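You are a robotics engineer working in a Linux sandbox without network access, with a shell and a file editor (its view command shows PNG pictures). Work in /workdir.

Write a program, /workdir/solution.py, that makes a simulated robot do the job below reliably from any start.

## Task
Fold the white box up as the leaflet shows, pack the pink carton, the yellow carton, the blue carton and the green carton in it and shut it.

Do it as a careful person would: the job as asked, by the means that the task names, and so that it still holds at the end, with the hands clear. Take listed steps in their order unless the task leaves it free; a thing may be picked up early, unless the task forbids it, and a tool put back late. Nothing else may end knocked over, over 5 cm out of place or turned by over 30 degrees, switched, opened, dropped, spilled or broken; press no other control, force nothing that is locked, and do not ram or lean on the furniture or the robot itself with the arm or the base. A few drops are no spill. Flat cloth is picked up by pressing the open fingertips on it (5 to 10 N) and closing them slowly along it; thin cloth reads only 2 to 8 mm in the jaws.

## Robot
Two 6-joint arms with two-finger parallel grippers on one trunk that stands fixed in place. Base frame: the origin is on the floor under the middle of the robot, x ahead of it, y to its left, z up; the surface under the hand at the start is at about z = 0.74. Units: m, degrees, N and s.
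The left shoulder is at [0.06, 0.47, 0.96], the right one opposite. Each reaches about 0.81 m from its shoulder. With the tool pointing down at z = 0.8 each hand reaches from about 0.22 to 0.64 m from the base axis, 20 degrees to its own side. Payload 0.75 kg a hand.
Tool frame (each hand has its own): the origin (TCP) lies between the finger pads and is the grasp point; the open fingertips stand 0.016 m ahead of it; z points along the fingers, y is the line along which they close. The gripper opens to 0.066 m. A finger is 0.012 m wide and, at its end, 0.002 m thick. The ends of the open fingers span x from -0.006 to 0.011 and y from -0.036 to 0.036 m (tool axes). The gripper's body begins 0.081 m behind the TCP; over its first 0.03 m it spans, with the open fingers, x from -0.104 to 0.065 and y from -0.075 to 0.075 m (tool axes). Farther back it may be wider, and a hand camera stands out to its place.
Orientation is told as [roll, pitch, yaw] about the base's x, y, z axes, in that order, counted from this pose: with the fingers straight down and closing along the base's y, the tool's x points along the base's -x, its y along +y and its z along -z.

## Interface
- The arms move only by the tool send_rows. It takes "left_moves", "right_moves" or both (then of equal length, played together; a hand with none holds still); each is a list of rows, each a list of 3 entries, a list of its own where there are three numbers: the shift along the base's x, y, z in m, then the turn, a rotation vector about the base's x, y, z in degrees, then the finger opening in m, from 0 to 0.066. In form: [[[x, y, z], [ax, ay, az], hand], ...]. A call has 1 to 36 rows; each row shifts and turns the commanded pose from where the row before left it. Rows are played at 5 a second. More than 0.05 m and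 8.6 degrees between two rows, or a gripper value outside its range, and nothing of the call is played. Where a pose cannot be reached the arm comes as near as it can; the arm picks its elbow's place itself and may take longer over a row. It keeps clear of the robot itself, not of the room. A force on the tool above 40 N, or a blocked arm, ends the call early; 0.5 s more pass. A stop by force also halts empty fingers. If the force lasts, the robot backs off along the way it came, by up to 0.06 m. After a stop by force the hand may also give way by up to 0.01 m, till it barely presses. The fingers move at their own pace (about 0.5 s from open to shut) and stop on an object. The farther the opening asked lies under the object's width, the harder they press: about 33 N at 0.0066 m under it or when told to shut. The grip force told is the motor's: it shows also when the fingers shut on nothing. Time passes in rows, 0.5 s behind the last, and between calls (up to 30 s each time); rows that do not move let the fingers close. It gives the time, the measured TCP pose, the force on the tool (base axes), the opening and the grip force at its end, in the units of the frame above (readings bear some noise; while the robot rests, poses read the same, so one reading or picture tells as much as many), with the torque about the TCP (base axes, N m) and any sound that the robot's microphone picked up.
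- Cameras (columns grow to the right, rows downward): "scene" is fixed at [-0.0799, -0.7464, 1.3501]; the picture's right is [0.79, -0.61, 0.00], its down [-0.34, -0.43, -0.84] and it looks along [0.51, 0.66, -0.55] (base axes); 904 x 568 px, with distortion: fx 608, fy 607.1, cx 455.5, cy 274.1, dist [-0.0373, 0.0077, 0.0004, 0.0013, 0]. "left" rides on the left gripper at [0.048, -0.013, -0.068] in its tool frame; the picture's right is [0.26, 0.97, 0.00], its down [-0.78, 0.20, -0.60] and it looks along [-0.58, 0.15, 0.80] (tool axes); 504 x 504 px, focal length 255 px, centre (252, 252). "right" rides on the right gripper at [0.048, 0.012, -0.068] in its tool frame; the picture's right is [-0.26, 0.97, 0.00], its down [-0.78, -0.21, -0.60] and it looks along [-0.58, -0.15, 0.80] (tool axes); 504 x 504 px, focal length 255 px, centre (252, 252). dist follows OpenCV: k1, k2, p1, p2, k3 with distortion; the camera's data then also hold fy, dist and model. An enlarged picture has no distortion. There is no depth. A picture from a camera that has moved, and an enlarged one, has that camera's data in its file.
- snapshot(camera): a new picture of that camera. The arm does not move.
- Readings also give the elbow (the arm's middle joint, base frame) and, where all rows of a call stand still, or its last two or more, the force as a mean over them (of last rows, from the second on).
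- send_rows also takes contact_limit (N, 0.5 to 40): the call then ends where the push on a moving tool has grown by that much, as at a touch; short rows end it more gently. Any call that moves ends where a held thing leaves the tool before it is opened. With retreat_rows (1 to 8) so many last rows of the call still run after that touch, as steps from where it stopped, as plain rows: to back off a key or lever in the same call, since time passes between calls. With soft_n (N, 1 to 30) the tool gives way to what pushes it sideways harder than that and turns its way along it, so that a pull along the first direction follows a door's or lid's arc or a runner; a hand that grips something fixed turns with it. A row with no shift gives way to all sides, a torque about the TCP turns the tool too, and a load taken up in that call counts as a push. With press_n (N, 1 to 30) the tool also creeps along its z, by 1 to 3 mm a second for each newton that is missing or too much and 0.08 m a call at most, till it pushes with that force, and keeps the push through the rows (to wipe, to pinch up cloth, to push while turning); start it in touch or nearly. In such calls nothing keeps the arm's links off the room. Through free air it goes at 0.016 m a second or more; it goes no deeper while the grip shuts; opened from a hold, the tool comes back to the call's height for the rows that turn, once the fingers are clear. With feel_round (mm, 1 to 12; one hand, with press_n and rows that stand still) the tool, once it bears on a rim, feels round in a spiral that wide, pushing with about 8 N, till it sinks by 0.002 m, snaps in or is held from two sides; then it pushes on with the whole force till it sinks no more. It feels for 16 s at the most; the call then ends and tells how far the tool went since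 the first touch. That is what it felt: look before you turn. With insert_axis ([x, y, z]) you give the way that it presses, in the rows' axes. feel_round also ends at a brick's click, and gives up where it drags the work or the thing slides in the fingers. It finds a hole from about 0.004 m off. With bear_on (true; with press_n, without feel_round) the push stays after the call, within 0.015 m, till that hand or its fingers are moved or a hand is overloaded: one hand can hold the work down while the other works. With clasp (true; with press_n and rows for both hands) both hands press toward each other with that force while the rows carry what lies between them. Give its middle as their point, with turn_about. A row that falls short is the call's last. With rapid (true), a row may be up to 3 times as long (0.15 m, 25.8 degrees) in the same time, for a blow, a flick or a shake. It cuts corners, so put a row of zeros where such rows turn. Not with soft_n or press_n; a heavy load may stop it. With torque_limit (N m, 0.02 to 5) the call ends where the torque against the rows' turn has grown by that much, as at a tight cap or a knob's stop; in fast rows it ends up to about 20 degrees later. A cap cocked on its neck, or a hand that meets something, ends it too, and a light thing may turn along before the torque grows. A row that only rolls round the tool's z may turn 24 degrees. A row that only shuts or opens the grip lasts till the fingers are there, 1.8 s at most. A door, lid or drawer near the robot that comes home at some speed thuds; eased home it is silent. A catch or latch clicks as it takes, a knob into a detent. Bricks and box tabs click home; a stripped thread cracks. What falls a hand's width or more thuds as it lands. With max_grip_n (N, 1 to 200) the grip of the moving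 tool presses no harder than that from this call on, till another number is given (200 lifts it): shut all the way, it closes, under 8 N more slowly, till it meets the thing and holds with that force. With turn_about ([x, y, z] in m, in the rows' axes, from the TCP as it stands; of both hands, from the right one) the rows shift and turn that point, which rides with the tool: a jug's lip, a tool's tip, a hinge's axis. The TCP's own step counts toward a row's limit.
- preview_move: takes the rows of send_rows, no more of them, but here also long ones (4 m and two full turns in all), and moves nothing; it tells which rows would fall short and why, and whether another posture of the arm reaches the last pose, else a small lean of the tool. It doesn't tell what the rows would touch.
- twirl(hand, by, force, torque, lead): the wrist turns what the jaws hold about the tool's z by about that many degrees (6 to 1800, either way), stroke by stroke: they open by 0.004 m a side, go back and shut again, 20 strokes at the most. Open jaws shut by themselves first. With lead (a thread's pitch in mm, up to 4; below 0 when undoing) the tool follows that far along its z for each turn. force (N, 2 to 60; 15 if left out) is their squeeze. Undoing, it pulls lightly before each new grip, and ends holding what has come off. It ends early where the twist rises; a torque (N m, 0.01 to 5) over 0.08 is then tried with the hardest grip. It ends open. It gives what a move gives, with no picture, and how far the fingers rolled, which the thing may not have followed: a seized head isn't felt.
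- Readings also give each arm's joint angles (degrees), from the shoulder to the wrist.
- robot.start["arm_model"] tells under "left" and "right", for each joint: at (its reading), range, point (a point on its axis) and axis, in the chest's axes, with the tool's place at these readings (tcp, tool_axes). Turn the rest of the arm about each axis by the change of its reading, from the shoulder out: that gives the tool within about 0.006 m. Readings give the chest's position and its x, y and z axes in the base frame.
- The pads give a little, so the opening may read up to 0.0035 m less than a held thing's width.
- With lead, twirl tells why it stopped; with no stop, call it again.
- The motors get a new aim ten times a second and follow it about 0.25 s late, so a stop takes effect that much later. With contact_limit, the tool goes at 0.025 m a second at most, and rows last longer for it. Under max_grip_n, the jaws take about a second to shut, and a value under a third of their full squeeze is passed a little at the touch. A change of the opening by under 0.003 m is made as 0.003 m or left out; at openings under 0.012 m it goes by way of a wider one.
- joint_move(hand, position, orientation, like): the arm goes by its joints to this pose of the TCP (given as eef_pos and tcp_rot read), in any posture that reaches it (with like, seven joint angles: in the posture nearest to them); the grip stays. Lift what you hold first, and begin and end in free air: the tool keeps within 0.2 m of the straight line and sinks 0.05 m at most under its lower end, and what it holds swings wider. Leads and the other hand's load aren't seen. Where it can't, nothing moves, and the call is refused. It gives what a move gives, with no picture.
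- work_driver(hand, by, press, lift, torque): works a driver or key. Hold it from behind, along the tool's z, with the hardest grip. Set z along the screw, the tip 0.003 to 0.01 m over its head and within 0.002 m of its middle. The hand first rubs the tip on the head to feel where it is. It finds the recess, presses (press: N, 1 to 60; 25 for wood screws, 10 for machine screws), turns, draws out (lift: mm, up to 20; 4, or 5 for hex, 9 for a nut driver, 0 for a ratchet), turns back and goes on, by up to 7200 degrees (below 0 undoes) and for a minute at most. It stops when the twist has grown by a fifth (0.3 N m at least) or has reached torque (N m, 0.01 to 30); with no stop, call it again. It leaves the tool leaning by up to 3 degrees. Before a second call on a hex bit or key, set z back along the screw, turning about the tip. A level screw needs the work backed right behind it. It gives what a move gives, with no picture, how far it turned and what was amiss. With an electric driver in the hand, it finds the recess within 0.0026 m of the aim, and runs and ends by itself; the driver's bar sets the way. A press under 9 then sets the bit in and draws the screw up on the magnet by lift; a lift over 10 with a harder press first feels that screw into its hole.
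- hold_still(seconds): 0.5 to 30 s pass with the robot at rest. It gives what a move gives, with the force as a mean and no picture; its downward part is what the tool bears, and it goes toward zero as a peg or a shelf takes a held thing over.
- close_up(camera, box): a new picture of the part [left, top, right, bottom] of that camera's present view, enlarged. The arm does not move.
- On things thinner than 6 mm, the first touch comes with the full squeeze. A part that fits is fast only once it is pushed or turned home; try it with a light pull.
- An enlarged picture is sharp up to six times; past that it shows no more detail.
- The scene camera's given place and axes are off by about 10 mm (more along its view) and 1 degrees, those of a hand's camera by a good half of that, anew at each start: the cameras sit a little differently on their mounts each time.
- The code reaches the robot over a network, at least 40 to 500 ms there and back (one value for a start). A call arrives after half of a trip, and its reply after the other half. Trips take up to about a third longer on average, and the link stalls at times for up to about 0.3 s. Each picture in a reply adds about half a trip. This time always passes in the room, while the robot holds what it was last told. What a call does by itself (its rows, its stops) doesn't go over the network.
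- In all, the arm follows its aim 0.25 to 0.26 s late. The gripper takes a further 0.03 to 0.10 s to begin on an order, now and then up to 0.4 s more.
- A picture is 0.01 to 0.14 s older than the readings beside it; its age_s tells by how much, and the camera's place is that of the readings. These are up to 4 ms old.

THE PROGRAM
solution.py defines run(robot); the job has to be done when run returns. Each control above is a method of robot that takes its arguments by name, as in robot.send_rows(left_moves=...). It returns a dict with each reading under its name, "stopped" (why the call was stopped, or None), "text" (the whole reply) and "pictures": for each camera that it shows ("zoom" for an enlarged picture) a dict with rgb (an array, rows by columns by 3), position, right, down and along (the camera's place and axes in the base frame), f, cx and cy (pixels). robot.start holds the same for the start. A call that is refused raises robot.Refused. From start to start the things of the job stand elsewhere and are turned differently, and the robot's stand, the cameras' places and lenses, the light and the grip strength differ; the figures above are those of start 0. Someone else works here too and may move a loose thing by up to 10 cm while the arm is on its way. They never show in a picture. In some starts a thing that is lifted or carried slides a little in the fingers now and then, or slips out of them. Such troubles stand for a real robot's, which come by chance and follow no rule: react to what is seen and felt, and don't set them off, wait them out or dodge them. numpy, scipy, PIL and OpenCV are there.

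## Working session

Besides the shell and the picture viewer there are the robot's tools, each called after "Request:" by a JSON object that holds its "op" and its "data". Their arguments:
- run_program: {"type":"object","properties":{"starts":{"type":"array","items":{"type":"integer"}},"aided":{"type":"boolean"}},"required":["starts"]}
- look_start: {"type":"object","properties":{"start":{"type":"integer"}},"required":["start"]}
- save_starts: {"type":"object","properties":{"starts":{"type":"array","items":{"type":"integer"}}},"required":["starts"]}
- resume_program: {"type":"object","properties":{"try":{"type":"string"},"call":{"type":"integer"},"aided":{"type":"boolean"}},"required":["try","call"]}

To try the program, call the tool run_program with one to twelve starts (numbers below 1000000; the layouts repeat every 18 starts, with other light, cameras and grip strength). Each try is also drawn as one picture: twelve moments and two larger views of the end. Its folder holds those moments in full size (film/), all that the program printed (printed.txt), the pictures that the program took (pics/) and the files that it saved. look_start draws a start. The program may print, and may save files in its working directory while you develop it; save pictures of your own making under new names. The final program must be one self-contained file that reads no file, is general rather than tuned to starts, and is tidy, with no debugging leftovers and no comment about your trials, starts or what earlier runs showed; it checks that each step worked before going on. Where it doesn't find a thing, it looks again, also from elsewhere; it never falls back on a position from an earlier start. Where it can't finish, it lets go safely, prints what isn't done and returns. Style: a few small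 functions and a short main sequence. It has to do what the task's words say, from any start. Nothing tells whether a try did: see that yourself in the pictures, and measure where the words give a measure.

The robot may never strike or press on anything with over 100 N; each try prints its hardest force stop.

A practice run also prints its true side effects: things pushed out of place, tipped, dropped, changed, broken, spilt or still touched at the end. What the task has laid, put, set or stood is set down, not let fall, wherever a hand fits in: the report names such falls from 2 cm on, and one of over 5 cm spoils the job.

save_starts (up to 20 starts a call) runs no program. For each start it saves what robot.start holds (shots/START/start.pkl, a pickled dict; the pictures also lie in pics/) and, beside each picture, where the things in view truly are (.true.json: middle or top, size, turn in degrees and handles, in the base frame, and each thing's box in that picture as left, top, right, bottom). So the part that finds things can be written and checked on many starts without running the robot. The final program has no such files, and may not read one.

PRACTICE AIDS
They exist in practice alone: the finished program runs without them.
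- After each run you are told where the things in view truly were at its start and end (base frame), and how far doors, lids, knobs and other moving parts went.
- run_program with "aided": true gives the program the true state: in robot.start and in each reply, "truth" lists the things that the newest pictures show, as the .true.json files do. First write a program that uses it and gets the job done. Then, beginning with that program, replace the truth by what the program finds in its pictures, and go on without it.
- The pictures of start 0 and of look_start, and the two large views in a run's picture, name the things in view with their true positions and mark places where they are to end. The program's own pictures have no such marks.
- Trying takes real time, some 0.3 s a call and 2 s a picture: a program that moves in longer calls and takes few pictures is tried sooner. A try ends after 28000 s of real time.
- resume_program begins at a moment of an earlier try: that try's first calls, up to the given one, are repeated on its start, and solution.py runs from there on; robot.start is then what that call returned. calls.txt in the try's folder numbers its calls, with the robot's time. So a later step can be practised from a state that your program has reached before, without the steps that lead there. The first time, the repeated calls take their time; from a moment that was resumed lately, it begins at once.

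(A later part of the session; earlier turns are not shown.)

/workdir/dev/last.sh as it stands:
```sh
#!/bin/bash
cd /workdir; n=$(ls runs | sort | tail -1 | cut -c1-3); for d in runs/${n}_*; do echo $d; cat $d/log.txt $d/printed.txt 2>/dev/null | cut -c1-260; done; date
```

```bash
cd /workdir && dev/last.sh
```

```text
runs/028_start15
look1 r t27 ok 55/55 [ 389.9 -178.8  739.6  183.5] err [-4.1  2.2] 1 |  | true 
press   t29 out [48.4  0.5] in [-17.5   2.8] lean 2.0 pitch -0.4 yaw 1.3 F [-2. -3. 26.] gap 65.9 0.0 ang [0.1] -285
close   t30 out [42.7  0.3] in [-16.2   3.1] lean 2.7 pitch -0.4 yaw 0.4 F [ 7.  1. 19.] gap 58.9 14.6 ang [0.0] -286
roll    t32 out [41.8  5.1] in [-15.9   3. ] lean -2.1 pitch -0.6 yaw -0.2 F [ 8. -2. 25.] gap 57.7 15.9 ang [6.4] -287
roll    t33 out [40.7 10.7] in [-16.1   3.1] lean -7.6 pitch -0.7 yaw -0.2 F [ 9.  0. 24.] gap 57.3 15.0 ang [13.8] -287
roll    t34 out [22.6 14. ] in [-19.8   3.4] lean -14.0 pitch -0.3 yaw -3.7 F [ 5.  2. 18.] gap 43.7 0.1 ang [0.7] -291
roll    t35 out [19.9 19.8] in [-20.1   3.7] lean -21.9 pitch -0.4 yaw -4.5 F [ 7.  3. 18.] gap 43.3 0.0 ang [0.7] -291
roll    t36 out [13.8 25.8] in [-22.5   3.9] lean -31.0 pitch -0.7 yaw -4.8 F [ 7.  4. 22.] gap 42.5 0.0 ang [0.7] -293
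look2 r t38 ok 34/53 [ 393.6 -174.   739.7  181.5] err [-10.4  -2. ] 0 | lf=38 | true lf=0.7
look3 r t44 ok 97/101 [ 402.5 -167.6  739.6  181.4] err [-1.5  4.4] 0 | lf=38 | true 
press   t46 out [59.5  1.5] in [-6.4  3.3] lean 1.5 pitch -0.2 yaw 0.1 F [-1.  1. 24.] gap 65.9 1.0 ang [0.0] -95
close   t48 out [43.8  1. ] in [-3.8  3.5] lean 3.1 pitch 0.2 yaw -0.3 F [ 3. -0. 10.] gap 47.6 4.9 ang [0.7] -103
roll    t49 out [33.1  4.6] in [-10.6   3.2] lean -1.8 pitch 0.7 yaw -1.0 F [ 8.  2. 11.] gap 43.7 0.1 ang [-0.0] -112
roll    t50 out [30.9  8.8] in [-12.    3.4] lean -7.1 pitch 1.1 yaw -1.6 F [ 8.  1. 12.] gap 43.3 0.0 ang [-0.0] -113
roll    t51 out [28.8 14.1] in [-13.2   3.7] lean -13.9 pitch 0.8 yaw -2.7 F [ 7.  2. 12.] gap 43.3 0.0 ang [-0.0] -114
roll    t52 out [25.5 20.5] in [-14.   4.] lean -22.7 pitch 0.6 yaw -4.4 F [ 7.  1. 13.] gap 42.9 0.0 ang [-0.0] -115
roll    t53 out [21.4 27.4] in [-14.3   4. ] lean -33.1 pitch 0.5 yaw -5.3 F [ 1. -2. 17.] gap 42.9 0.1 ang [-0.0] -115
look4 r t55 ok 91/91 [ 382.  -166.   739.7  180.7] err [-3.  4.] 1 | lf=38 | true 
look5 r t59 ok 120/120 [ 380.8 -164.9  740.   180.8] err [-4.2  5.1] 1 | lf=38 | true 
press   t62 out [56.8  1.1] in [-9.1  3.4] lean 2.0 pitch 0.0 yaw -0.8 F [-2.  2. 30.] gap 65.9 1.0 ang [0.0] -101
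close   t63 out [45.3  0.8] in [-7.6  3.4] lean 2.8 pitch 0.1 yaw -0.4 F [ 9.  5. 23.] gap 53.0 10.3 ang [0.1] -107
roll    t66 out [13.1 25.3] in [-24.1   4.1] lean -29.6 pitch 0.0 yaw 3.2 F [ 5. -2. 21.] gap 42.9 0.0 ang [0.5] -128
look6 r t68 ok 122/124 [ 398.3 -154.7  740.   187. ] err [-3.7  4.3] 1 | lf=38 rs=2 | true rs=2.5
look7 r t71 ok 254/283 [ 398.3 -156.2  740.2  187. ] err [-3.7  2.8] 1 | lf=38 rs=3 | true lf=0.7 rs=2.5
press   t74 out [49.5  0.2] in [-16.4   2.9] lean 2.4 pitch -0.2 yaw -0.3 F [-2.  1. 21.] gap 65.9 0.0 ang [0.1] -96
close   t75 out [36.3  0.4] in [-13.5   2.8] lean 2.8 pitch 0.2 yaw -0.1 F [ 7.  2. 13.] gap 49.9 9.0 ang [0.1] -102
roll    t78 out [10.2 25.8] in [-25.7   3.7] lean -31.7 pitch -0.7 yaw 0.5 F [ 9.  0. 16.] gap 42.1 0.0 ang [1.2] -109
look8 r t80 ok 261/285 [ 410.  -149.   740.2  189.3] err [-5.  4.] 0 | lf=38 rs=3 | true lf=0.7 rlw=1.2 rs=2.6
look9 r t86 ok 98/100 [ 413.  -148.   740.2  189.3] err [-2.  5.] 0 | lf=38 rs=3 | true rs=2.6
press   t89 out [55.1  2.1] in [-10.8   3.9] lean 1.5 pitch 1.4 yaw -0.5 F [-5.  4. 21.] gap 65.9 1.0 ang [0.1] -147
close   t90 out [40.3  1. ] in [-11.5   3.8] lean 3.1 pitch 0.4 yaw -0.1 F [ 7. -2.  8.] gap 51.9 6.1 ang [0.1] -158
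roll    t93 out [14.6 26.4] in [-22.5   4.4] lean -30.6 pitch -1.8 yaw 4.8 F [ 7. -3. 13.] gap 43.3 0.2 ang [0.2] -173
Traceback (most recent call last):
  File "solution.py", line 664, in run
    peel(c,a,'inner wall',(0,-141.5),52)
    ~~~~^^^^^^^^^^^^^^^^^^^^^^^^^^^^^^^^
  File "solution.py", line 656, in peel
    c.move(a,[S.pose(INNER,x,3,-33,g,0),S.pose(INNER,x,8,-20,min(66,g+6)),S.pose(INNER,x,60,0,OPEN)])
    ~~~~~~^^^^^^^^^^^^^^^^^^^^^^^^^^^^^^^^^^^^^^^^^^^^^^^^^^^^^^^^^^^^^^^^^^^^^^^^^^^^^^^^^^^^^^^^^^^
  File "solution.py", line 605, in _m
    ok=_move(c,arm,poses,*a,**k); note(c.reply)
  File "solution.py", line 502, in move
    self.reply = self.robot.send_rows(**{arm.hand + '_moves': rows}, **options)
                 ~~~~~~~~~~~~~~~~~~~~^^^^^^^^^^^^^^^^^^^^^^^^^^^^^^^^^^^^^^^^^^
Refused: row 1 steps farther than a row can; nothing moved
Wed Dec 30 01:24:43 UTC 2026
```

```bash
cd /workdir && for r in 024 025 026; do echo == $r; grep -v "on flap" runs/${r}_start15/log.txt | cut -c1-150 | head -40; done
```

```text
== 024
look1 r t6 ok 312/315 [ 393.3 -179.1  740.2  184.8] err [-0.7  1.9] 2 |  | true 
look2 r t12 ok 169/169 [ 392.6 -179.9  740.7  183.4] err [-1.4  1.1] 0 |  | true 
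look3 r t17 ok 80/80 [ 392.4 -179.7  740.4  183.2] err [-1.6  1.3] 0 |  | true 
look4 r t21 ok 228/233 [ 392.5 -179.7  739.7  183.1] err [-1.5  1.3] 0 |  | true 
[ 0.4 -0.1  0.4 -0.3 -0.6  2.3 -0.4  0.   0.2] [0.6 0.3 0.4 0.2 0.3 0.6 0.1 0.1 0.6 1.2 0.7 0.7 2.  1.5 2.  0.6 0.6 0.6 3.4 3.8 1.6 0.7] 1.02417385437
down    t25 out [56.1  0.5] in [-8.6  7.7] lean 6.3 pitch -0.2 yaw -0.4 F [-5. -3.  8.] gap 65.1 0.1 ang [0.0] -95
touch   t26 out [50.9  0.5] in [-14.6   7.5] lean 6.2 pitch 0.1 yaw -0.5 F [ 5.  1. -0.] gap 65.9 0.1 ang [-0.0] -98
press   t27 out [50.9  0.3] in [-13.4   3.9] lean 3.2 pitch -0.6 yaw -0.5 F [-6. -3. 18.] gap 64.4 0.1 ang [-0.0] -98
close   t28 out [48.1  0.8] in [-10.    3.4] lean 2.5 pitch -0.2 yaw -0.4 F [5. 2. 6.] gap 58.1 4.3 ang [0.3] -101
roll    t29 out [43.4  3.9] in [-9.2  3.6] lean -0.3 pitch 0.0 yaw -0.3 F [5. 1. 5.] gap 52.6 4.6 ang [2.9] -105
roll    t30 out [42.6  8.1] in [-9.5  3.6] lean -4.9 pitch 0.0 yaw -0.4 F [5. 2. 5.] gap 52.3 5.7 ang [7.6] -105
roll    t31 out [39.4 11.6] in [-9.4  3.4] lean -9.4 pitch -0.1 yaw -0.6 F [4. 1. 6.] gap 49.5 0.1 ang [0.4] -106
roll    t32 out [38.4 15.9] in [-9.6  3.5] lean -14.5 pitch -0.2 yaw -0.9 F [4. 1. 6.] gap 49.5 0.0 ang [0.4] -106
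roll    t32 out [36.7 20.3] in [-9.6  3.9] lean -19.5 pitch -0.2 yaw -1.5 F [2. 0. 7.] gap 49.1 0.3 ang [0.4] -106
roll    t33 out [33.3 27. ] in [-10.1   4. ] lean -27.9 pitch -0.6 yaw -2.0 F [ 0. -0.  8.] gap 49.1 0.1 ang [0.4] -106
roll    t34 out [30.  32.2] in [-10.2   4. ] lean -35.1 pitch -0.5 yaw -2.2 F [-2. -0.  8.] gap 49.1 0.1 ang [0.4] -106
off     t37 out [54.4 26.6] in [-11.5  26.2] lean -0.3 pitch 0.1 yaw -0.0 F [-4. -2.  0.] gap 65.9 0.0 ang [0.4] -106
look5 r t37 ok 116/117 [ 382.  -178.8  739.6  183. ] err [-1.   2.2] -0 |  | true ls=0.4
down    t40 out [59.3  0.5] in [-5.5  7.2] lean 5.9 pitch 0.1 yaw -0.1 F [-1. -1. 10.] gap 65.1 0.0 ang [0.4] -96
touch   t41 out [52.8  0.5] in [-12.8   6.8] lean 5.5 pitch 0.3 yaw -0.4 F [6. 1. 2.] gap 65.9 0.0 ang [0.4] -96
press   t42 out [52.8  0.3] in [-11.5   3.8] lean 3.1 pitch -0.7 yaw -0.9 F [-6. -5. 18.] gap 64.4 0.1 ang [0.4] -96
close   t43 out [52.1  0.4] in [-7.6  3.2] lean 2.7 pitch -0.2 yaw -0.7 F [3. 1. 6.] gap 59.7 5.2 ang [0.3] -97
roll    t46 out [34.  33.8] in [-8.8  3.9] lean -34.9 pitch -0.6 yaw -2.2 F [-1. -1.  9.] gap 52.3 0.1 ang [0.0] -96
off     t49 out [54.  24.3] in [-11.9  23.8] lean -0.4 pitch 0.1 yaw -0.3 F [-4. -2.  0.] gap 65.9 0.1 ang [0.0] -97
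look6 r t49 ok 121/123 [ 381.6 -179.1  739.7  182.8] err [-0.4  1.9] -0 |  | true 
down    t52 out [54.8  0.4] in [-9.2  7.9] lean 6.7 pitch -0.2 yaw -0.2 F [-11.  -5.  12.] gap 64.4 0.1 ang [0.0] -96
touch   t53 out [54.7  0.7] in [-10.8   7.2] lean 5.7 pitch 0.2 yaw -1.1 F [6. 0. 2.] gap 65.9 0.1 ang [0.0] -96
press   t54 out [55.3  0.2] in [-8.2  4.1] lean 3.5 pitch -0.8 yaw -1.0 F [-11.  -6.  22.] gap 63.6 0.0 ang [0.0] -96
close   t55 out [54.2  0.3] in [-2.6  3.1] lean 2.8 pitch -0.4 yaw -0.6 F [ 3. -0.  9.] gap 56.9 0.4 ang [0.0] -96
roll    t58 out [36.7 32.6] in [-3.   3.9] lean -35.8 pitch -0.5 yaw -2.1 F [-0. -1.  9.] gap 49.1 0.1 ang [3.1] -95
off     t60 out [56.1 23. ] in [-7.5 22.8] lean -0.2 pitch 0.1 yaw -0.3 F [-3. -2.  1.] gap 63.6 0.0 ang [3.1] -97
look7 r t60 ok 118/120 [ 380.5 -178.3  739.7  183. ] err [-0.5  2.7] 0 | ls=3 | true ls=3.1
   STOP t65 None ["row 2 (row 2: the arm would meet the robot's body; short by 0.005 m and 0.0 degrees)"]
down    t65 out [57.   3.9] in [-6.2 10.5] lean 5.9 pitch 0.6 yaw -0.0 F [-1.  0.  1.] gap 63.6 0.0 ang [0.0] -97
touch   t67 out [45.5  1.7] in [-17.8   8.5] lean 6.2 pitch -0.3 yaw -0.7 F [2. 2. 1.] gap 63.6 0.5 ang [-0.0] -106
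press   t68 out [44.6  0.8] in [-20.4   4.5] lean 3.2 pitch -0.9 yaw -1.8 F [-3. -1. 15.] gap 65.1 0.1 ang [-0.0] -107
close   t69 out [43.9  0.8] in [-14.5   3.5] lean 2.6 pitch -0.5 yaw -1.5 F [ 7.  5. 20.] gap 58.5 5.6 ang [0.1] -107
roll    t72 out [25.2 33.6] in [-17.3   4.6] lean -34.4 pitch -0.4 yaw 0.4 F [ 6.  2. 11.] gap 51.5 0.0 ang [0.1] -109
off     t75 out [48.3 27.4] in [-17.6  26.9] lean -0.4 pitch -0.7 yaw -0.5 F [-1. -2. -2.] gap 65.9 0.2 ang [0.1] -112
look8 r t75 ok 150/152 [ 393.2 -176.   739.9  183. ] err [-2.8  3. ] 1 | ls=3 | true ls=3.2
== 025
look1 r t26 ok 55/55 [ 390.7 -179.4  739.6  183.4] err [-3.3  1.6] 0 |  | true 
hover   t28 out [47.2  7. ] in [-18.7   8.3] lean 1.1 pitch -0.3 yaw -0.1 F [-2. -0.  0.] gap 65.9 0.2 ang [0.0] -285
P12 S3  t29 out [48.  2.] in [-17.9   3.2] lean 1.1 pitch -0.1 yaw 0.4 F [-1. -0. 11.] gap 65.9 0.0 ang [0.0] -285
['1.3s 62.0 11.1N', '2.5s 62.0 3.1N', '3.6s 62.0 3.5N', '4.7s 62.0 3.4N']
end     t35 out [44.1  1.7] in [-17.9   3. ] lean 1.3 pitch -0.1 yaw 0.3 F [2. 1. 7.] gap 62.0 3.3 ang [0.2] -285
look2 r t37 ok 56/56 [ 393.7 -179.7  739.7  182.9] err [-0.3  0.3] -0 |  | true lf=0.2
hover   t39 out [46.7  7.1] in [-19.2   8.5] lean 1.2 pitch 0.2 yaw 0.1 F [-0. -1.  1.] gap 65.9 0.1 ang [0.2] -287
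P12 S8  t40 out [47.3  1.2] in [-18.6   2.9] lean 1.5 pitch -0.1 yaw 0.5 F [-1. -0. 15.] gap 65.9 0.0 ang [0.2] -287
['1.4s 62.8 7.0N', '2.5s 62.8 6.1N', '3.6s 62.8 7.1N', '4.7s 62.8 6.6N']
end     t46 out [44.2  1.5] in [-18.5   3.2] lean 1.6 pitch -0.1 yaw 0.6 F [ 2.  1. 10.] gap 62.8 6.7 ang [0.2] -287
look3 r t48 ok 55/55 [ 392.  -176.1  739.7  183.3] err [-2.   0.9] 0 |  | true lf=0.4
hover   t50 out [46.2  5.4] in [-19.7   6.5] lean 1.0 pitch -0.2 yaw -0.2 F [0. 0. 0.] gap 65.9 0.0 ang [0.4] -286
P25 S3  t51 out [46.2  1.8] in [-19.7   2.7] lean 0.9 pitch -0.2 yaw 0.7 F [-3.  0. 24.] gap 65.9 0.1 ang [0.4] -286
['1.3s 64.0 10.7N', '2.4s 64.0 3.9N', '3.8s 64.0 3.4N', '5.0s 64.0 2.6N']
end     t57 out [44.2  1.7] in [-19.8   3.1] lean 1.3 pitch -0.2 yaw 0.7 F [ 1. -1. 16.] gap 64.0 3.0 ang [0.0] -286
look4 r t60 ok 55/55 [ 392.9 -175.7  739.7  183.2] err [-1.1  0.3] 0 |  | true 
hover   t61 out [46.5  4.6] in [-19.4   5.6] lean 0.9 pitch -0.3 yaw 0.0 F [1. 1. 1.] gap 65.9 0.0 ang [0.0] -287
P25 S5  t62 out [46.6  1.5] in [-19.3   2.6] lean 1.0 pitch -0.2 yaw 0.7 F [-4. -2. 27.] gap 65.9 0.1 ang [0.1] -287
['1.3s 63.6 4.2N', '2.5s 63.6 4.3N', '3.6s 63.6 4.5N', '4.7s 63.6 4.4N']
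end     t68 out [44.1  1.8] in [-19.5   3. ] lean 1.1 pitch -0.3 yaw 0.8 F [-1. -2. 21.] gap 63.6 4.7 ang [0.1] -287
look5 r t71 ok 55/55 [ 391.7 -175.   739.7  183.3] err [-2.3  1. ] 0 |  | true 
hover   t72 out [46.6  5.7] in [-19.3   6.8] lean 0.9 pitch -0.6 yaw 0.2 F [0. 0. 1.] gap 65.9 0.0 ang [0.1] -286
P25 S8  t73 out [45.9  1.5] in [-20.    2.8] lean 1.1 pitch -0.8 yaw 0.7 F [-4. -2. 26.] gap 65.9 0.0 ang [0.1] -286
['1.4s 64.0 7.2N', '2.5s 64.0 7.2N', '3.6s 64.0 7.1N', '4.7s 64.0 7.1N']
end     t79 out [44.2  1.5] in [-19.7   3. ] lean 1.3 pitch -0.6 yaw 0.9 F [ 1. -1. 20.] gap 64.0 6.8 ang [0.0] -286
look6 r t82 ok 55/55 [ 391.7 -173.1  739.6  183.4] err [-2.3  0.9] 0 |  | true lf=0.2
hover   t84 out [47.1  7.3] in [-18.3   8.4] lean 1.0 pitch 0.0 yaw -0.1 F [-0. -1.  1.] gap 65.5 0.1 ang [0.2] -286
P32 S8  t85 out [47.8  1.8] in [-18.1   2.9] lean 0.9 pitch 0.0 yaw 0.6 F [-4.  1. 31.] gap 65.9 0.6 ang [0.2] -286
['0.9s 62.0 7.5N', '2.0s 62.0 8.0N', '3.1s 62.0 8.4N', '4.2s 62.0 7.9N']
end     t90 out [44.1  1.7] in [-17.8   3. ] lean 1.2 pitch 0.1 yaw 0.6 F [ 1.  4. 19.] gap 62.0 7.7 ang [0.2] -286
== 026
look1 r t27 ok 56/56 [ 389.9 -178.7  739.6  183.5] err [-4.1  2.3] 1 |  | true 
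press   t29 out [47.5  1.6] in [-18.4   3.1] lean 1.4 pitch 0.1 yaw 0.4 F [-2.  0. 16.] gap 65.9 0.0 ang [0.0] -285
close   t30 out [43.8  1.3] in [-18.6   2.8] lean 1.5 pitch 0.1 yaw 0.4 F [-0. -1. 17.] gap 62.4 7.9 ang [0.2] -285
roll    t32 out [43.1  6. ] in [-14.2   3.4] lean -2.7 pitch 0.3 yaw 0.2 F [1. 1. 2.] gap 57.3 3.3 ang [5.8] -286
roll    t33 out [33.   8.2] in [-11.9   3.3] lean -6.2 pitch -0.0 yaw -0.5 F [-1.  3.  2.] gap 45.2 0.1 ang [0.7] -286
roll    t34 out [31.1 11.5] in [-13.4   3.7] lean -9.9 pitch -0.1 yaw -0.6 F [-0.  2. -0.] gap 45.2 0.3 ang [0.7] -286
roll    t35 out [31.2 14.9] in [-12.2   3.4] lean -14.8 pitch -0.7 yaw -1.1 F [ 0. -5. 12.] gap 44.9 0.0 ang [0.7] -286
roll    t35 out [29.8 18.3] in [-12.2   3.6] lean -19.2 pitch -0.7 yaw -1.5 F [ 2. -5. 10.] gap 44.5 0.0 ang [0.7] -286
roll    t36 out [27.2 23.6] in [-12.1   3.7] lean -26.7 pitch -0.9 yaw -2.4 F [ 4. -2. 11.] gap 44.1 0.0 ang [0.7] -286
roll    t38 out [23.9 28. ] in [-12.4   3.9] lean -33.5 pitch -0.8 yaw -2.8 F [ 4. -2. 12.] gap 43.7 0.0 ang [0.7] -286
look2 r t40 ok 54/54 [ 389.9 -175.7  739.6  183.4] err [-4.1  2.3] 0 | lf=1 | true lf=0.7
look3 r t45 ok 97/97 [ 391.8 -173.4  739.8  183.3] err [-2.2  4.6] 0 | lf=1 | true 
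press   t47 out [58.   1.8] in [-7.9  3.3] lean 1.3 pitch -0.0 yaw -0.1 F [-1.  1. 16.] gap 65.9 0.8 ang [0.0] -95
close   t48 out [52.8  1.9] in [-7.6  3.4] lean 1.4 pitch -0.1 yaw -0.0 F [4. 2. 8.] gap 60.5 8.2 ang [0.0] -95
roll    t51 out [29.9 29.4] in [-6.6  4.6] lean -34.2 pitch -0.2 yaw -3.1 F [1. 2. 3.] gap 44.1 0.1 ang [1.2] -94
look4 r t54 ok 94/94 [ 392.1 -175.5  739.9  183.1] err [-2.9  2.5] 0 | lf=1 | true ls=1.2
look5 r t57 ok 200/206 [ 391.7 -175.   740.   183.3] err [-3.3  3. ] 0 | lf=1 | true ls=1.2 lf=0.7
press   t60 out [47.3  0.9] in [-18.6   3. ] lean 1.8 pitch -0.1 yaw 0.2 F [-3. -0. 18.] gap 65.9 0.1 ang [0.0] -89
close   t61 out [44.3  1.4] in [-18.9   3.3] lean 1.7 pitch -0.0 yaw 0.2 F [1. 0. 9.] gap 63.2 8.5 ang [0.4] -89
   STOP t64 None ["row 6 (row 6: the arm can't take that pose from this posture; short by 0.003 m and 4.0 degrees)"]
roll    t64 out [25.2 25.8] in [-13.2   4. ] lean -29.6 pitch -0.6 yaw -0.7 F [1. 1. 1.] gap 44.1 0.1 ang [0.0] -86
   STOP t64 None ["row 1 (row 1: the arm can't take that pose from this posture; short by 0.014 m and 5.0 degrees)"]
look6 r t64 ok 176/185 [ 395.5 -176.   740.6  183.4] err [-3.5  4. ] 0 | lf=1 ls=1 | true ls=1.2 lf=0.7
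look7 r t69 ok 119/119 [ 392.6 -174.4  740.6  183.2] err [-3.4  4.6] 1 | lf=1 ls=1 | true ls=1.2
press   t71 out [57.8  1.2] in [-8.1  3.2] lean 1.8 pitch 0.1 yaw -0.4 F [-3.  0. 18.] gap 65.9 0.0 ang [0.0] -100
close   t72 out [53.   1.5] in [-7.1  3.5] lean 1.9 pitch 0.2 yaw -0.6 F [ 3.  4. 15.] gap 60.1 6.0 ang [0.0] -99
roll    t75 out [29.1 28. ] in [-7.1  4.3] lean -33.1 pitch 0.7 yaw 1.1 F [ 2.  1. 11.] gap 43.3 0.0 ang [9.8] -99
look8 r t77 ok 115/116 [ 394.8 -172.9  740.6  182.7] err [-3.2  5.1] 1 | lf=1 ls=1 rs=10 | true ls=1.2 rs=9.8
look9 r t81 ok 258/283 [ 394.4 -174.6  740.7  182.6] err [-3.6  3.4] 1 | lf=1 ls=1 rs=10 | true lf=0.7 rs=9.8
press   t83 out [52.   1.1] in [-13.9   2.7] lean 1.3 pitch -0.0 yaw -0.2 F [-2. -1. 16.] gap 65.9 0.7 ang [0.0] -96
close   t84 out [44.5  1. ] in [-13.2   2.6] lean 1.6 pitch -0.1 yaw -0.3 F [ 5.  2. 20.] gap 57.7 8.6 ang [0.0] -96
roll    t87 out [24.5 29.6] in [-13.9   3.4] lean -34.3 pitch -0.2 yaw -0.5 F [ 5.  3. 19.] gap 46.4 0.1 ang [0.1] -96
look10 r t89 ok 252/281 [ 397.5 -172.4  740.8  182.9] err [-3.5  2.6] 1 | lf=1 ls=1 rs=10 | true lf=0.7 rs=9.8
```

```bash
cd /workdir && for r in 021 022; do echo == $r; cat runs/${r}_start15/log.txt | cut -c1-170 | head -48; done; cat dev/prims.py | head -75
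```

```text
== 021
outer   t7 out [57.4  0.5] in [-7.   7.3] roll 6.1 F [-8. -4. 11.] gap 64.7 0.1 ang [0.0] -97 z1
inner   t9 out [59.4  9.7] in [-6.2  3.5] roll -5.4 F [-5. -4. 17.] gap 65.9 0.0 ang [0.0] -95 z1
close   t12 out [58.9  3. ] in [0.8 3.6] roll 0.6 F [-3. -1. 19.] gap 58.1 11.1 ang [-0.0] -90 z1
roll    t15 out [46.3 33.5] in [7.8 4.2] roll -37.2 F [-4. -1. 14.] gap 48.4 0.0 ang [0.2] -86 z1
set     t17 out [60.3  7.4] in [-5.6  7. ] roll -0.4 F [-2. -2.  1.] gap 65.9 0.0 ang [0.2] -95 z2
close   t20 out [56.9  3.4] in [3.5 3.8] roll 0.4 F [-3. -2. 18.] gap 53.4 4.9 ang [-0.0] -89 z1
roll    t23 out [45.1 31.6] in [9.3 4.5] roll -37.2 F [-5. -2. 16.] gap 44.9 0.0 ang [0.0] -84 z1
set     t25 out [60.1  6.9] in [-5.4  6.5] roll -0.4 F [-3. -2.  0.] gap 65.5 0.1 ang [0.0] -97 z2
close   t28 out [58.3  3.2] in [2.9 3.6] roll 0.4 F [-2. -1. 19.] gap 55.4 4.4 ang [-0.0] -89 z1
roll    t31 out [44.9 32.4] in [8.  4.3] roll -37.3 F [-4. -1. 15.] gap 46.4 0.1 ang [0.0] -85 z1
set     t33 out [61.   8.4] in [-4.9  7.6] roll -0.7 F [-3. -2. -0.] gap 65.9 0.0 ang [0.0] -96 z2
close   t36 out [60.2  2.8] in [1.3 3.6] roll 0.7 F [-1. -2. 19.] gap 58.9 10.9 ang [0.0] -89 z1
roll    t39 out [47.9 34.5] in [8.2 4.3] roll -37.3 F [-4. -1. 14.] gap 49.9 0.1 ang [0.2] -86 z1
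set     t40 out [60.6  6. ] in [-5.3  5.2] roll -0.7 F [-4. -2.  0.] gap 65.9 0.0 ang [0.2] -96 z2
== 022
outer   t7 out [60.4  0.5] in [-4.7  7.7] roll 6.3 F [-5. -3.  8.] gap 65.5 0.1 ang [0.0] -97 z1
press   t9 out [64.9  2.6] in [-1.   3.6] roll 0.8 F [-9. -6. 22.] gap 65.9 0.1 ang [0.0] -91 z1
level   t10 out [65.8  1.1] in [0.  3.7] roll 2.3 F [-10.  -6.  23.] gap 65.9 0.4 ang [0.0] -91 z1
level   t11 out [66.   0.2] in [0.5 3.6] roll 3.0 F [-11.  -6.  21.] gap 65.5 0.0 ang [0.0] -90 z1
close   t12 out [60.7  1.1] in [2.3 3.7] roll 2.6 F [-3. -2. 16.] gap 58.5 10.3 ang [0.2] -89 z1
roll    t15 out [47.  34.7] in [7.4 4.3] roll -37.5 F [-3. -2. 16.] gap 49.9 0.0 ang [0.1] -87 z1
set     t17 out [61.7  8. ] in [-4.2  7. ] roll -0.9 F [-3. -1.  1.] gap 65.9 0.1 ang [0.1] -97 z2
press   t19 out [61.2  0.4] in [-2.3  4.7] roll 3.9 F [-14.  -6.  21.] gap 63.6 0.1 ang [0.1] -97 z2
close   t20 out [57.7  0.6] in [4.8 3.6] roll 3.2 F [-2. -2. 19.] gap 53.0 2.4 ang [0.0] -95 z2
roll    t23 out [43.1 29.5] in [9.4 4.3] roll -36.8 F [-2. -1. 13.] gap 42.1 0.1 ang [0.0] -91 z1
set     t25 out [61.1  7.5] in [-4.8  6.7] roll -0.7 F [-3. -2.  0.] gap 65.9 0.0 ang [0.0] -108 z2
press   t27 out [61.   0.1] in [-1.6  4.4] roll 3.9 F [-18.  -8.  23.] gap 62.8 0.1 ang [0.0] -108 z2
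close   t28 out [58.4  0.8] in [5.5 3.6] roll 3.0 F [ 0. -1. 17.] gap 53.0 2.0 ang [-0.0] -106 z1
roll    t31 out [42.6 29.9] in [9.1 4.4] roll -37.3 F [-3. -2. 15.] gap 42.1 0.3 ang [-0.0] -103 z1
set     t33 out [59.3  7. ] in [-6.2  5.8] roll -1.0 F [-3. -2.  0.] gap 65.5 0.1 ang [0.0] -117 z2
press   t34 out [61.2  0.1] in [-1.5  4.6] roll 4.1 F [-17.  -9.  22.] gap 62.8 0.1 ang [0.0] -117 z2
close   t35 out [58.9  0.7] in [6.  3.5] roll 3.0 F [ 1. -0. 17.] gap 53.0 1.7 ang [-0.0] -115 z1
roll    t38 out [42.3 29.5] in [8.7 4.2] roll -37.0 F [-4. -2. 15.] gap 42.1 0.1 ang [-0.0] -113 z1
set     t40 out [59.7  6.4] in [-6.2  5.6] roll -0.7 F [-3. -2.  0.] gap 65.9 0.0 ang [-0.0] -125 z2
def posture(h,p,R):
    q=ik(h,p,R,np.array([0,0,90,0,80,0.])); q[3:]=wrap(q[3:]); return q
def travel(b,a,p,R,gap,high=110):
    """Up, across by the joints, down."""
    p0,R0=a.goal(); z=max(TABLE+high,p[2]); pts=[]
    if p0[2]<z: p0=np.array([p0[0],p0[1],z]); pts.append((p0,R0,None))
    q0=ik(a.h,p0,R0,a.want); q1=posture(a.h,np.array([p[0],p[1],z]),R)
    n=int(np.abs(q1-q0).max()/12)+1
    pts+=[(*fk(a.h,q0+(q1-q0)*i/n),gap) for i in range(1,n+1)]
    return b.go(**{a.h:pts+[(p,R,gap)]},free=True,step=38,turn=7)
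def sink(a,force):
    """How far the command has to lie under a surface for the hand to press on it with this force."""
    q=a.want; xw=FORE*sin(q[1]+q[2])/1e3; d=xw+UPPER*sin(q[1]+CRANK)/1e3
    return force*1e3*(d*d/530+xw*xw/455)
class Crease:
    def __init__(s,b,a,name,C,u,L,sg=None):
        s.b,s.a,s.name,s.C,s.u,s.L=b,a,name,C*[1,1,0]+TABLE*Z,u,L; s.ax=np.cross(Z,u)
        s.sg=sg or min((1,-1),key=lambda k:abs(posture(a.h,C,frame(-Z,k*u))[5]))
        s.level=0; s.floor=0
    def R(s,r): return rot(s.ax,r+s.level)@frame(-Z,s.sg*s.u)
    def at(s,x,z,r,y,cmd):
        """Pose with the point of the finger ends that lies y outward of their middle at (x, z)."""
        R=s.R(r); return tool_at(s.C+s.u*x+Z*(z+s.floor),R,s.sg*y),R,cmd
    def go(s,pts,tag=None,**kw):
        ok=s.b.go(**{s.a.h:pts},**kw)
        if tag: s.rep(tag)
        return ok
    def tips(s):
        o,i=tips(s.a)[::s.sg]
        return np.array([(o-s.C)@s.u,o[2]-TABLE]),np.array([(i-s.C)@s.u,i[2]-TABLE])
    def rep(s,tag):
        o,i=s.tips(); a=s.a; T=truth(s.b.r); t=T.get('white box')
        print('%-7s t%.0f'%(tag,s.b.r['clock']),'out',o,'in',i,'roll %.1f'%(rotvec(a.R@s.R(0).T)@s.ax),'F',np.array([a.force@s.u,a.force@s.ax,a.force[2]]).round(),'gap %.1f'%a.opening,a.grip,'ang',[T.get(n,{}).get('now') for n in s.name.split(',')],t and '%.0f z%.0f'%((np.array(t['centre'])*1e3-s.C)@s.u,t['centre'][2]*1e3-TABLE))
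def peel(c):
    a=c.a; so=c.L+6; si=so-66
    travel(c.b,a,*c.at(so,14,7,33,66)); c.b.robot.snapshot(camera=a.h)
    c.go([c.at(so,-sink(a,6),7,33,66)],'outer',step=6); ho=c.tips()[0][1]
    c.floor=ho-0.4; rb=2.0
    for attempt in range(4):
        z=3-sink(a,20)
        c.go([c.at(si,7,rb,-33,66),c.at(si,z,rb,-33,66)],'press',step=5); a.frozen=True
        over=c.tips()[0][1]-ho
        for k in range(3):
            if over<0.25 and k==0 and attempt==0: rb-=2.5
            elif over<0.25: break
            else: rb+=np.degrees(over/66)+0.3
            c.go([c.at(si,z,rb,-33,66)],'level'); over=c.tips()[0][1]-ho
        c.go([c.at(si,z,rb,-31,60),c.at(si,z,rb,-28,52)],'close',max_grip_n=12)
        g=a.opening
        c.go([c.at(si-2,z,r,-g/2-2,max(g-d,0)) for r,d in ((0,5),(-3,5),(-9,5),(-16,6),(-23,7),(-30,8),(-35,9),(-35,9),(-35,9),(-35,9),(-35,9),(-35,9),(-35,9))],'roll',turn=8,step=45)
        held=a.grip>4; g=a.opening; a.frozen=False
        c.go([c.at(si-2,z/2,-25,-g/2-2,g),c.at(si-2,3,-12,-g/2-3,g+4),c.at(si,6,0,-33,66)],'set',turn=7)
        if held: return True
    return False
def flip(c,start=19):
    a=c.a; L=c.L; h=L*sin(start)-3.5; pts=[]
    for th in (start,25,32,40,48,56,64,72,80,90):
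        z=max(5,L*sin(min(th,48))-h); x=(z-1.5)*cos(th)/sin(th)-1.5/sin(th); g=max(3,L*cos(th)+1.5-x)
        pts.append(c.at(x+g/2,z,0,0,max(0,g-7)))
    c.go(pts+[pts[-1]]*2,'flip',max_grip_n=200)
def overfold(c,top,hold=3):
    r=c.L-17
    def on(th,roll,g): return c.at(r*cos(th)+1.5*sin(th),1.5+r*sin(th)-1.5*cos(th),roll,max(g,3)/2,g)
    c.go([on(90,0,0)[:2]+(9,),on(90,0,0),on(90,0,0)],'regrip')
    c.go([on(th,90-th,0) for th in (97,104,111,118,125)]+[on(125+(top-125)*k,-35+25*k,45*k) for k in (.2,.4,.6,.8,1)],'over',turn=7.5)
    c.b.r=c.b.robot.hold_still(seconds=hold); c.rep('held')
    c.go([on(th,-10,45) for th in np.arange(top-8,85,-8)]+[c.at(14,r,0,22,45)],'back')
    c.go([c.at(14,75,0,22,45)],'SET')
def locate(b,a,B=None):
    T=truth(b.robot.snapshot(camera=a.h))
    if 'white box' not in T: T=truth(b.robot.snapshot(camera='scene'))
    angles({'truth':list(T.values())})
    t=T.get('white box'); return Box(t['centre'],t['yaw']) if t else B
```

```bash
cd /workdir && for r in 020_start2 019_start10 018_start10; do echo == $r; cat runs/${r}/log.txt runs/$r/printed.txt 2>/dev/null | cut -c1-150 | head -30; done; sed -n 12,30p runs/028_start15/calls.txt | cut -c1-200
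```

```text
== 020_start2
y=+x [ 44.5  11.6 106.9   0.5  61.6 134.2] right hand would fall short: row 21, 22, 23, 24, 25, 26, 27, 28, 29, 30, 31, 32, 33, 34, 35, 36 (row 21: th
y=-x [ 44.7  11.3 107.5  -0.4  61.  -44.7] right hand would fall short: row 21, 22, 23, 24, 25, 26, 27, 28, 29, 30, 31, 32, 33, 34, 35, 36 (row 21: th
y=+y [ 44.9  11.2 107.5  -0.2  61.5  45.1] right hand would fall short: row 27, 28, 29, 30, 31, 32, 33, 34, 35, 36 (row 27: the arm would meet the rob
STOPPED None ['row 25 (row 25: joint 6 at its end (1 is at the shoulder); short by 0.001 m and 5.0 degrees)']
y=-y [ 44.3  11.1 107.8   0.6  60.9 174.8] right hand would fall short: row 8, 9, 10, 11, 12, 13, 14, 15, 16, 17, 18, 19, 20, 21, 22, 23, 24, 25, 26, 
== 019_start10
fold t 196.3 F [ 0.5 -1.5  4. ] M 0.10 gap 1.8 32.8 ang 134.2
SET t 199.1 F [-1.4  2.9 -2.1] M -0.03 gap 50.1 0.1 ang 79.1
fold t 204.6 F [ 0.4 -1.4  3.6] M 0.14 gap 1.8 33.3 ang 134.2
held t 213.2 F [ 0.4 -1.4  3.6] M 0.12 gap 1.8 33.3 ang 134.6
SET t 216.0 F [-0.2  0.8 -1.7] M -0.03 gap 49.6 0.1 ang 80.1
fold t 221.3 F [ 0.4 -1.   4.7] M 0.15 gap 1.8 33.2 ang 134.1
held t 241.9 F [ 0.4 -1.   4.7] M 0.04 gap 1.8 33.2 ang 134.8
SET t 244.7 F [-0.7  2.1 -1.5] M -0.06 gap 49.8 0.0 ang 80.3
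fold t 249.5 F [ 0.7 -1.1  3.8] M 0.13 gap 1.8 33.2 ang 134.1
held t 280.0 F [ 0.7 -1.1  3.8] M 0.02 gap 1.8 33.2 ang 134.8
SET t 283.0 F [-0.9  1.3 -1. ] M -0.07 gap 49.6 0.0 ang 80.3
fold t 287.9 F [ 0.7 -1.9  3.2] M 0.15 gap 1.8 33.0 ang 134.4
held t 318.4 F [ 0.7 -1.9  3.2] M 0.02 gap 1.8 33.0 ang 135.2
held t 349.0 F [ 0.7 -1.9  3.2] M -0.02 gap 1.8 33.0 ang 135.3
SET t 352.0 F [-1.1  1.4 -1.8] M -0.08 gap 49.8 0.0 ang 80.6
later t 373.8 F [-0.6  2.6 -1.9] M 0.01 gap 49.8 0.0 ang 80.6
later t 394.4 F [-0.6  2.6 -1.9] M 0.00 gap 49.8 0.0 ang 80.6
later t 414.9 F [-0.6  2.6 -1.9] M 0.00 gap 49.8 0.0 ang 80.6
back t 417.9 F [-0.4 -0.2  0.4] M -0.05 gap 1.9 32.7 ang 69.2
SET t 419.1 F [0.2 0.6 1.2] M -0.06 gap 49.9 0.0 ang 69.1
back t 422.1 F [ 1.  -1.6  1.6] M -0.15 gap 1.9 32.9 ang 49.3
SET t 423.2 F [-3.9  1.4  4.5] M 0.15 gap 48.6 0.1 ang 64.8
back t 426.7 F [ 0.2 -1.3 -0.1] M -0.15 gap 1.9 33.0 ang 44.6
SET t 427.7 F [-6.   1.9 10.3] M 0.19 gap 47.8 0.1 ang 64.7
== 018_start10
under t 73.4 out 29.6 3.3 in 0.8 29.4 roll 42.2 F [ 1.3  2.7 -2.7] gap 38.9 0.1 ang 15.8 0.2 -294 2
grip t 75.2 out 26.2 15.0 in 15.5 25.8 roll 45.1 F [-1.4 -1.   0.3] gap 15.2 0.3 ang 15.9 1.2 -300 2
fold t 76.7 out 15.2 24.0 in 11.9 25.9 roll 30.0 F [ 1.1  3.1 -2. ] gap 3.8 8.9 ang 20.7 1.9 -312 2
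open t 78.9 out 41.1 -1.2 in -1.3 41.0 roll 44.9 F [-1.4 -2.1  1. ] gap 59.8 0.0 ang 17.8 0.1 -305 2
SET t 79.8 out 68.7 26.8 in 26.5 69.2 roll 45.2 F [-0.   0.4 -1.9] gap 59.8 0.0 ang 17.8 0.1 -305 2
later t 82.4 out 68.7 26.8 in 26.5 69.2 roll 45.2 F [-0.   0.4 -1.9] gap 59.8 0.0 ang 17.8 0.1 -305 2
regrip t 87.3 out 21.1 17.7 in 18.2 20.7 roll 45.1 F [-1.2 -1.8  0.6] gap 4.2 9.6 ang 19.6 1.6 -303 2
STOPPED stopped in row 7 (right hand): the held thing left the tool; the commanded pose is now the measured one []
fold t 89.5 out 8.8 25.4 in 8.8 25.4 roll 14.8 F [ 0.2  1.9 -1. ] gap 0.0 25.9 ang 17.4 0.0 -321 2
open t 92.1 out 40.0 -1.3 in -2.0 41.1 roll 45.2 F [-0.8 -4.1  3.3] gap 59.7 0.0 ang 17.4 0.0 -321 2
SET t 93.1 out 68.4 26.0 in 26.0 68.5 roll 45.1 F [-0.7 -0.8 -2.1] gap 60.0 0.1 ang 17.4 0.0 -321 2
later t 95.7 out 68.4 26.0 in 26.0 68.5 roll 45.1 F [-0.7 -0.8 -2.1] gap 60.0 0.1 ang 17.4 0.0 -321 2
regrip t 100.7 out 19.9 18.7 in 18.2 20.4 roll 45.0 F [-0.4 -1.   0.9] gap 2.4 33.0 ang 21.0 1.4 -305 3
STOPPED stopped in row 7 (right hand): the held thing left the tool; the commanded pose is now the measured one []
fold t 102.5 out 9.0 25.2 in 9.0 25.2 roll 20.1 F [ 0.3  1.8 -2.1] gap 0.0 25.8 ang 17.7 0.1 -316 2
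open t 105.7 out 39.5 8.6 in -12.2 38.5 roll 30.0 F [-0.9 -1.7  1.2] gap 59.7 0.1 ang 17.7 0.1 -316 2
SET t 106.6 out 58.4 43.0 in 6.6 72.8 roll 29.9 F [-0.7 -0.2 -2.2] gap 59.7 0.1 ang 17.7 0.1 -316 2
later t 109.2 out 58.4 43.0 in 6.6 72.8 roll 29.9 F [-0.7 -0.2 -2.2] gap 59.7 0.1 ang 17.7 0.1 -316 2
regrip t 114.1 out 21.4 16.9 in 18.2 20.1 roll 44.9 F [ 0.3 -1.5  0.8] gap 4.5 10.1 ang 29.7 1.5 -294 2
fold t 117.2 out 11.1 30.8 in 4.2 30.8 roll -0.6 F [ 4.1 -1.2 10.7] gap 6.9 12.1 ang 65.0 0.0 -295 2
held t 125.8 out 11.1 30.8 in 4.2 30.8 roll -0.6 F [ 4.1 -1.2 10.7] gap 6.9 12.1 ang 65.4 0.0 -295 2
open t 128.5 out 39.7 7.7 in -12.5 38.2 roll 30.3 F [-0.6 -2.5  1.3] gap 60.5 0.2 ang 35.3 0.0 -295 2
SET t 129.5 out 60.1 42.1 in 7.6 72.2 roll 29.9 F [ 0.2 -1.  -2. ] gap 60.5 0.1 ang 35.3 0.0 -295 2
later t 132.1 out 60.1 42.1 in 7.6 72.2 roll 29.9 F [ 0.2 -1.  -2. ] gap 60.5 0.1 ang 35.3 0.0 -295 2
regrip t 137.7 out 19.5 18.5 in 18.0 20.1 roll 45.0 F [ 0.  -2.6  1.7] gap 2.2 11.0 ang 42.6 0.3 -288 3
fold t 141.1 out -9.6 30.4 in -11.8 29.6 roll -20.2 F [-0.1 -0.4 10.2] gap 2.4 11.7 ang 107.5 0.0 -288 2
open t 144.1 out 34.6 23.0 in -24.5 33.3 roll 9.9 F [-0.8  1.7 -0.5] gap 60.0 0.0 ang 53.8 0.0 -288 2
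SET t 145.0 out 41.7 60.4 in -17.4 70.6 roll 9.8 F [-0.1 -0.8 -2.1] gap 60.0 0.1 ang 53.8 0.0 -288 2
later t 147.6 out 41.7 60.4 in -17.4 70.6 roll 9.8 F [-0.1 -0.8 -2.1] gap 60.0 0.1 ang 53.8 0.0 -288 2
regrip t 152.3 out 11.1 12.7 in 9.4 13.9 roll 36.3 F [ 0.3 -0.8  6.8] gap 2.1 32.9 ang 50.8 -0.0 -289 2
12 28.1 s send_rows
13 29.2 s send_rows
14 30.5 s send_rows
15 31.6 s send_rows
16 32.7 s send_rows
17 34.2 s send_rows
18 35.2 s send_rows
19 36.3 s send_rows
20 38.5 s send_rows
21 38.6 s snapshot
22 43.9 s send_rows
23 44.0 s snapshot
24 45.3 s send_rows
25 46.3 s send_rows
26 47.6 s send_rows
27 48.7 s send_rows
28 49.7 s send_rows
29 50.8 s send_rows
30 51.8 s send_rows
```

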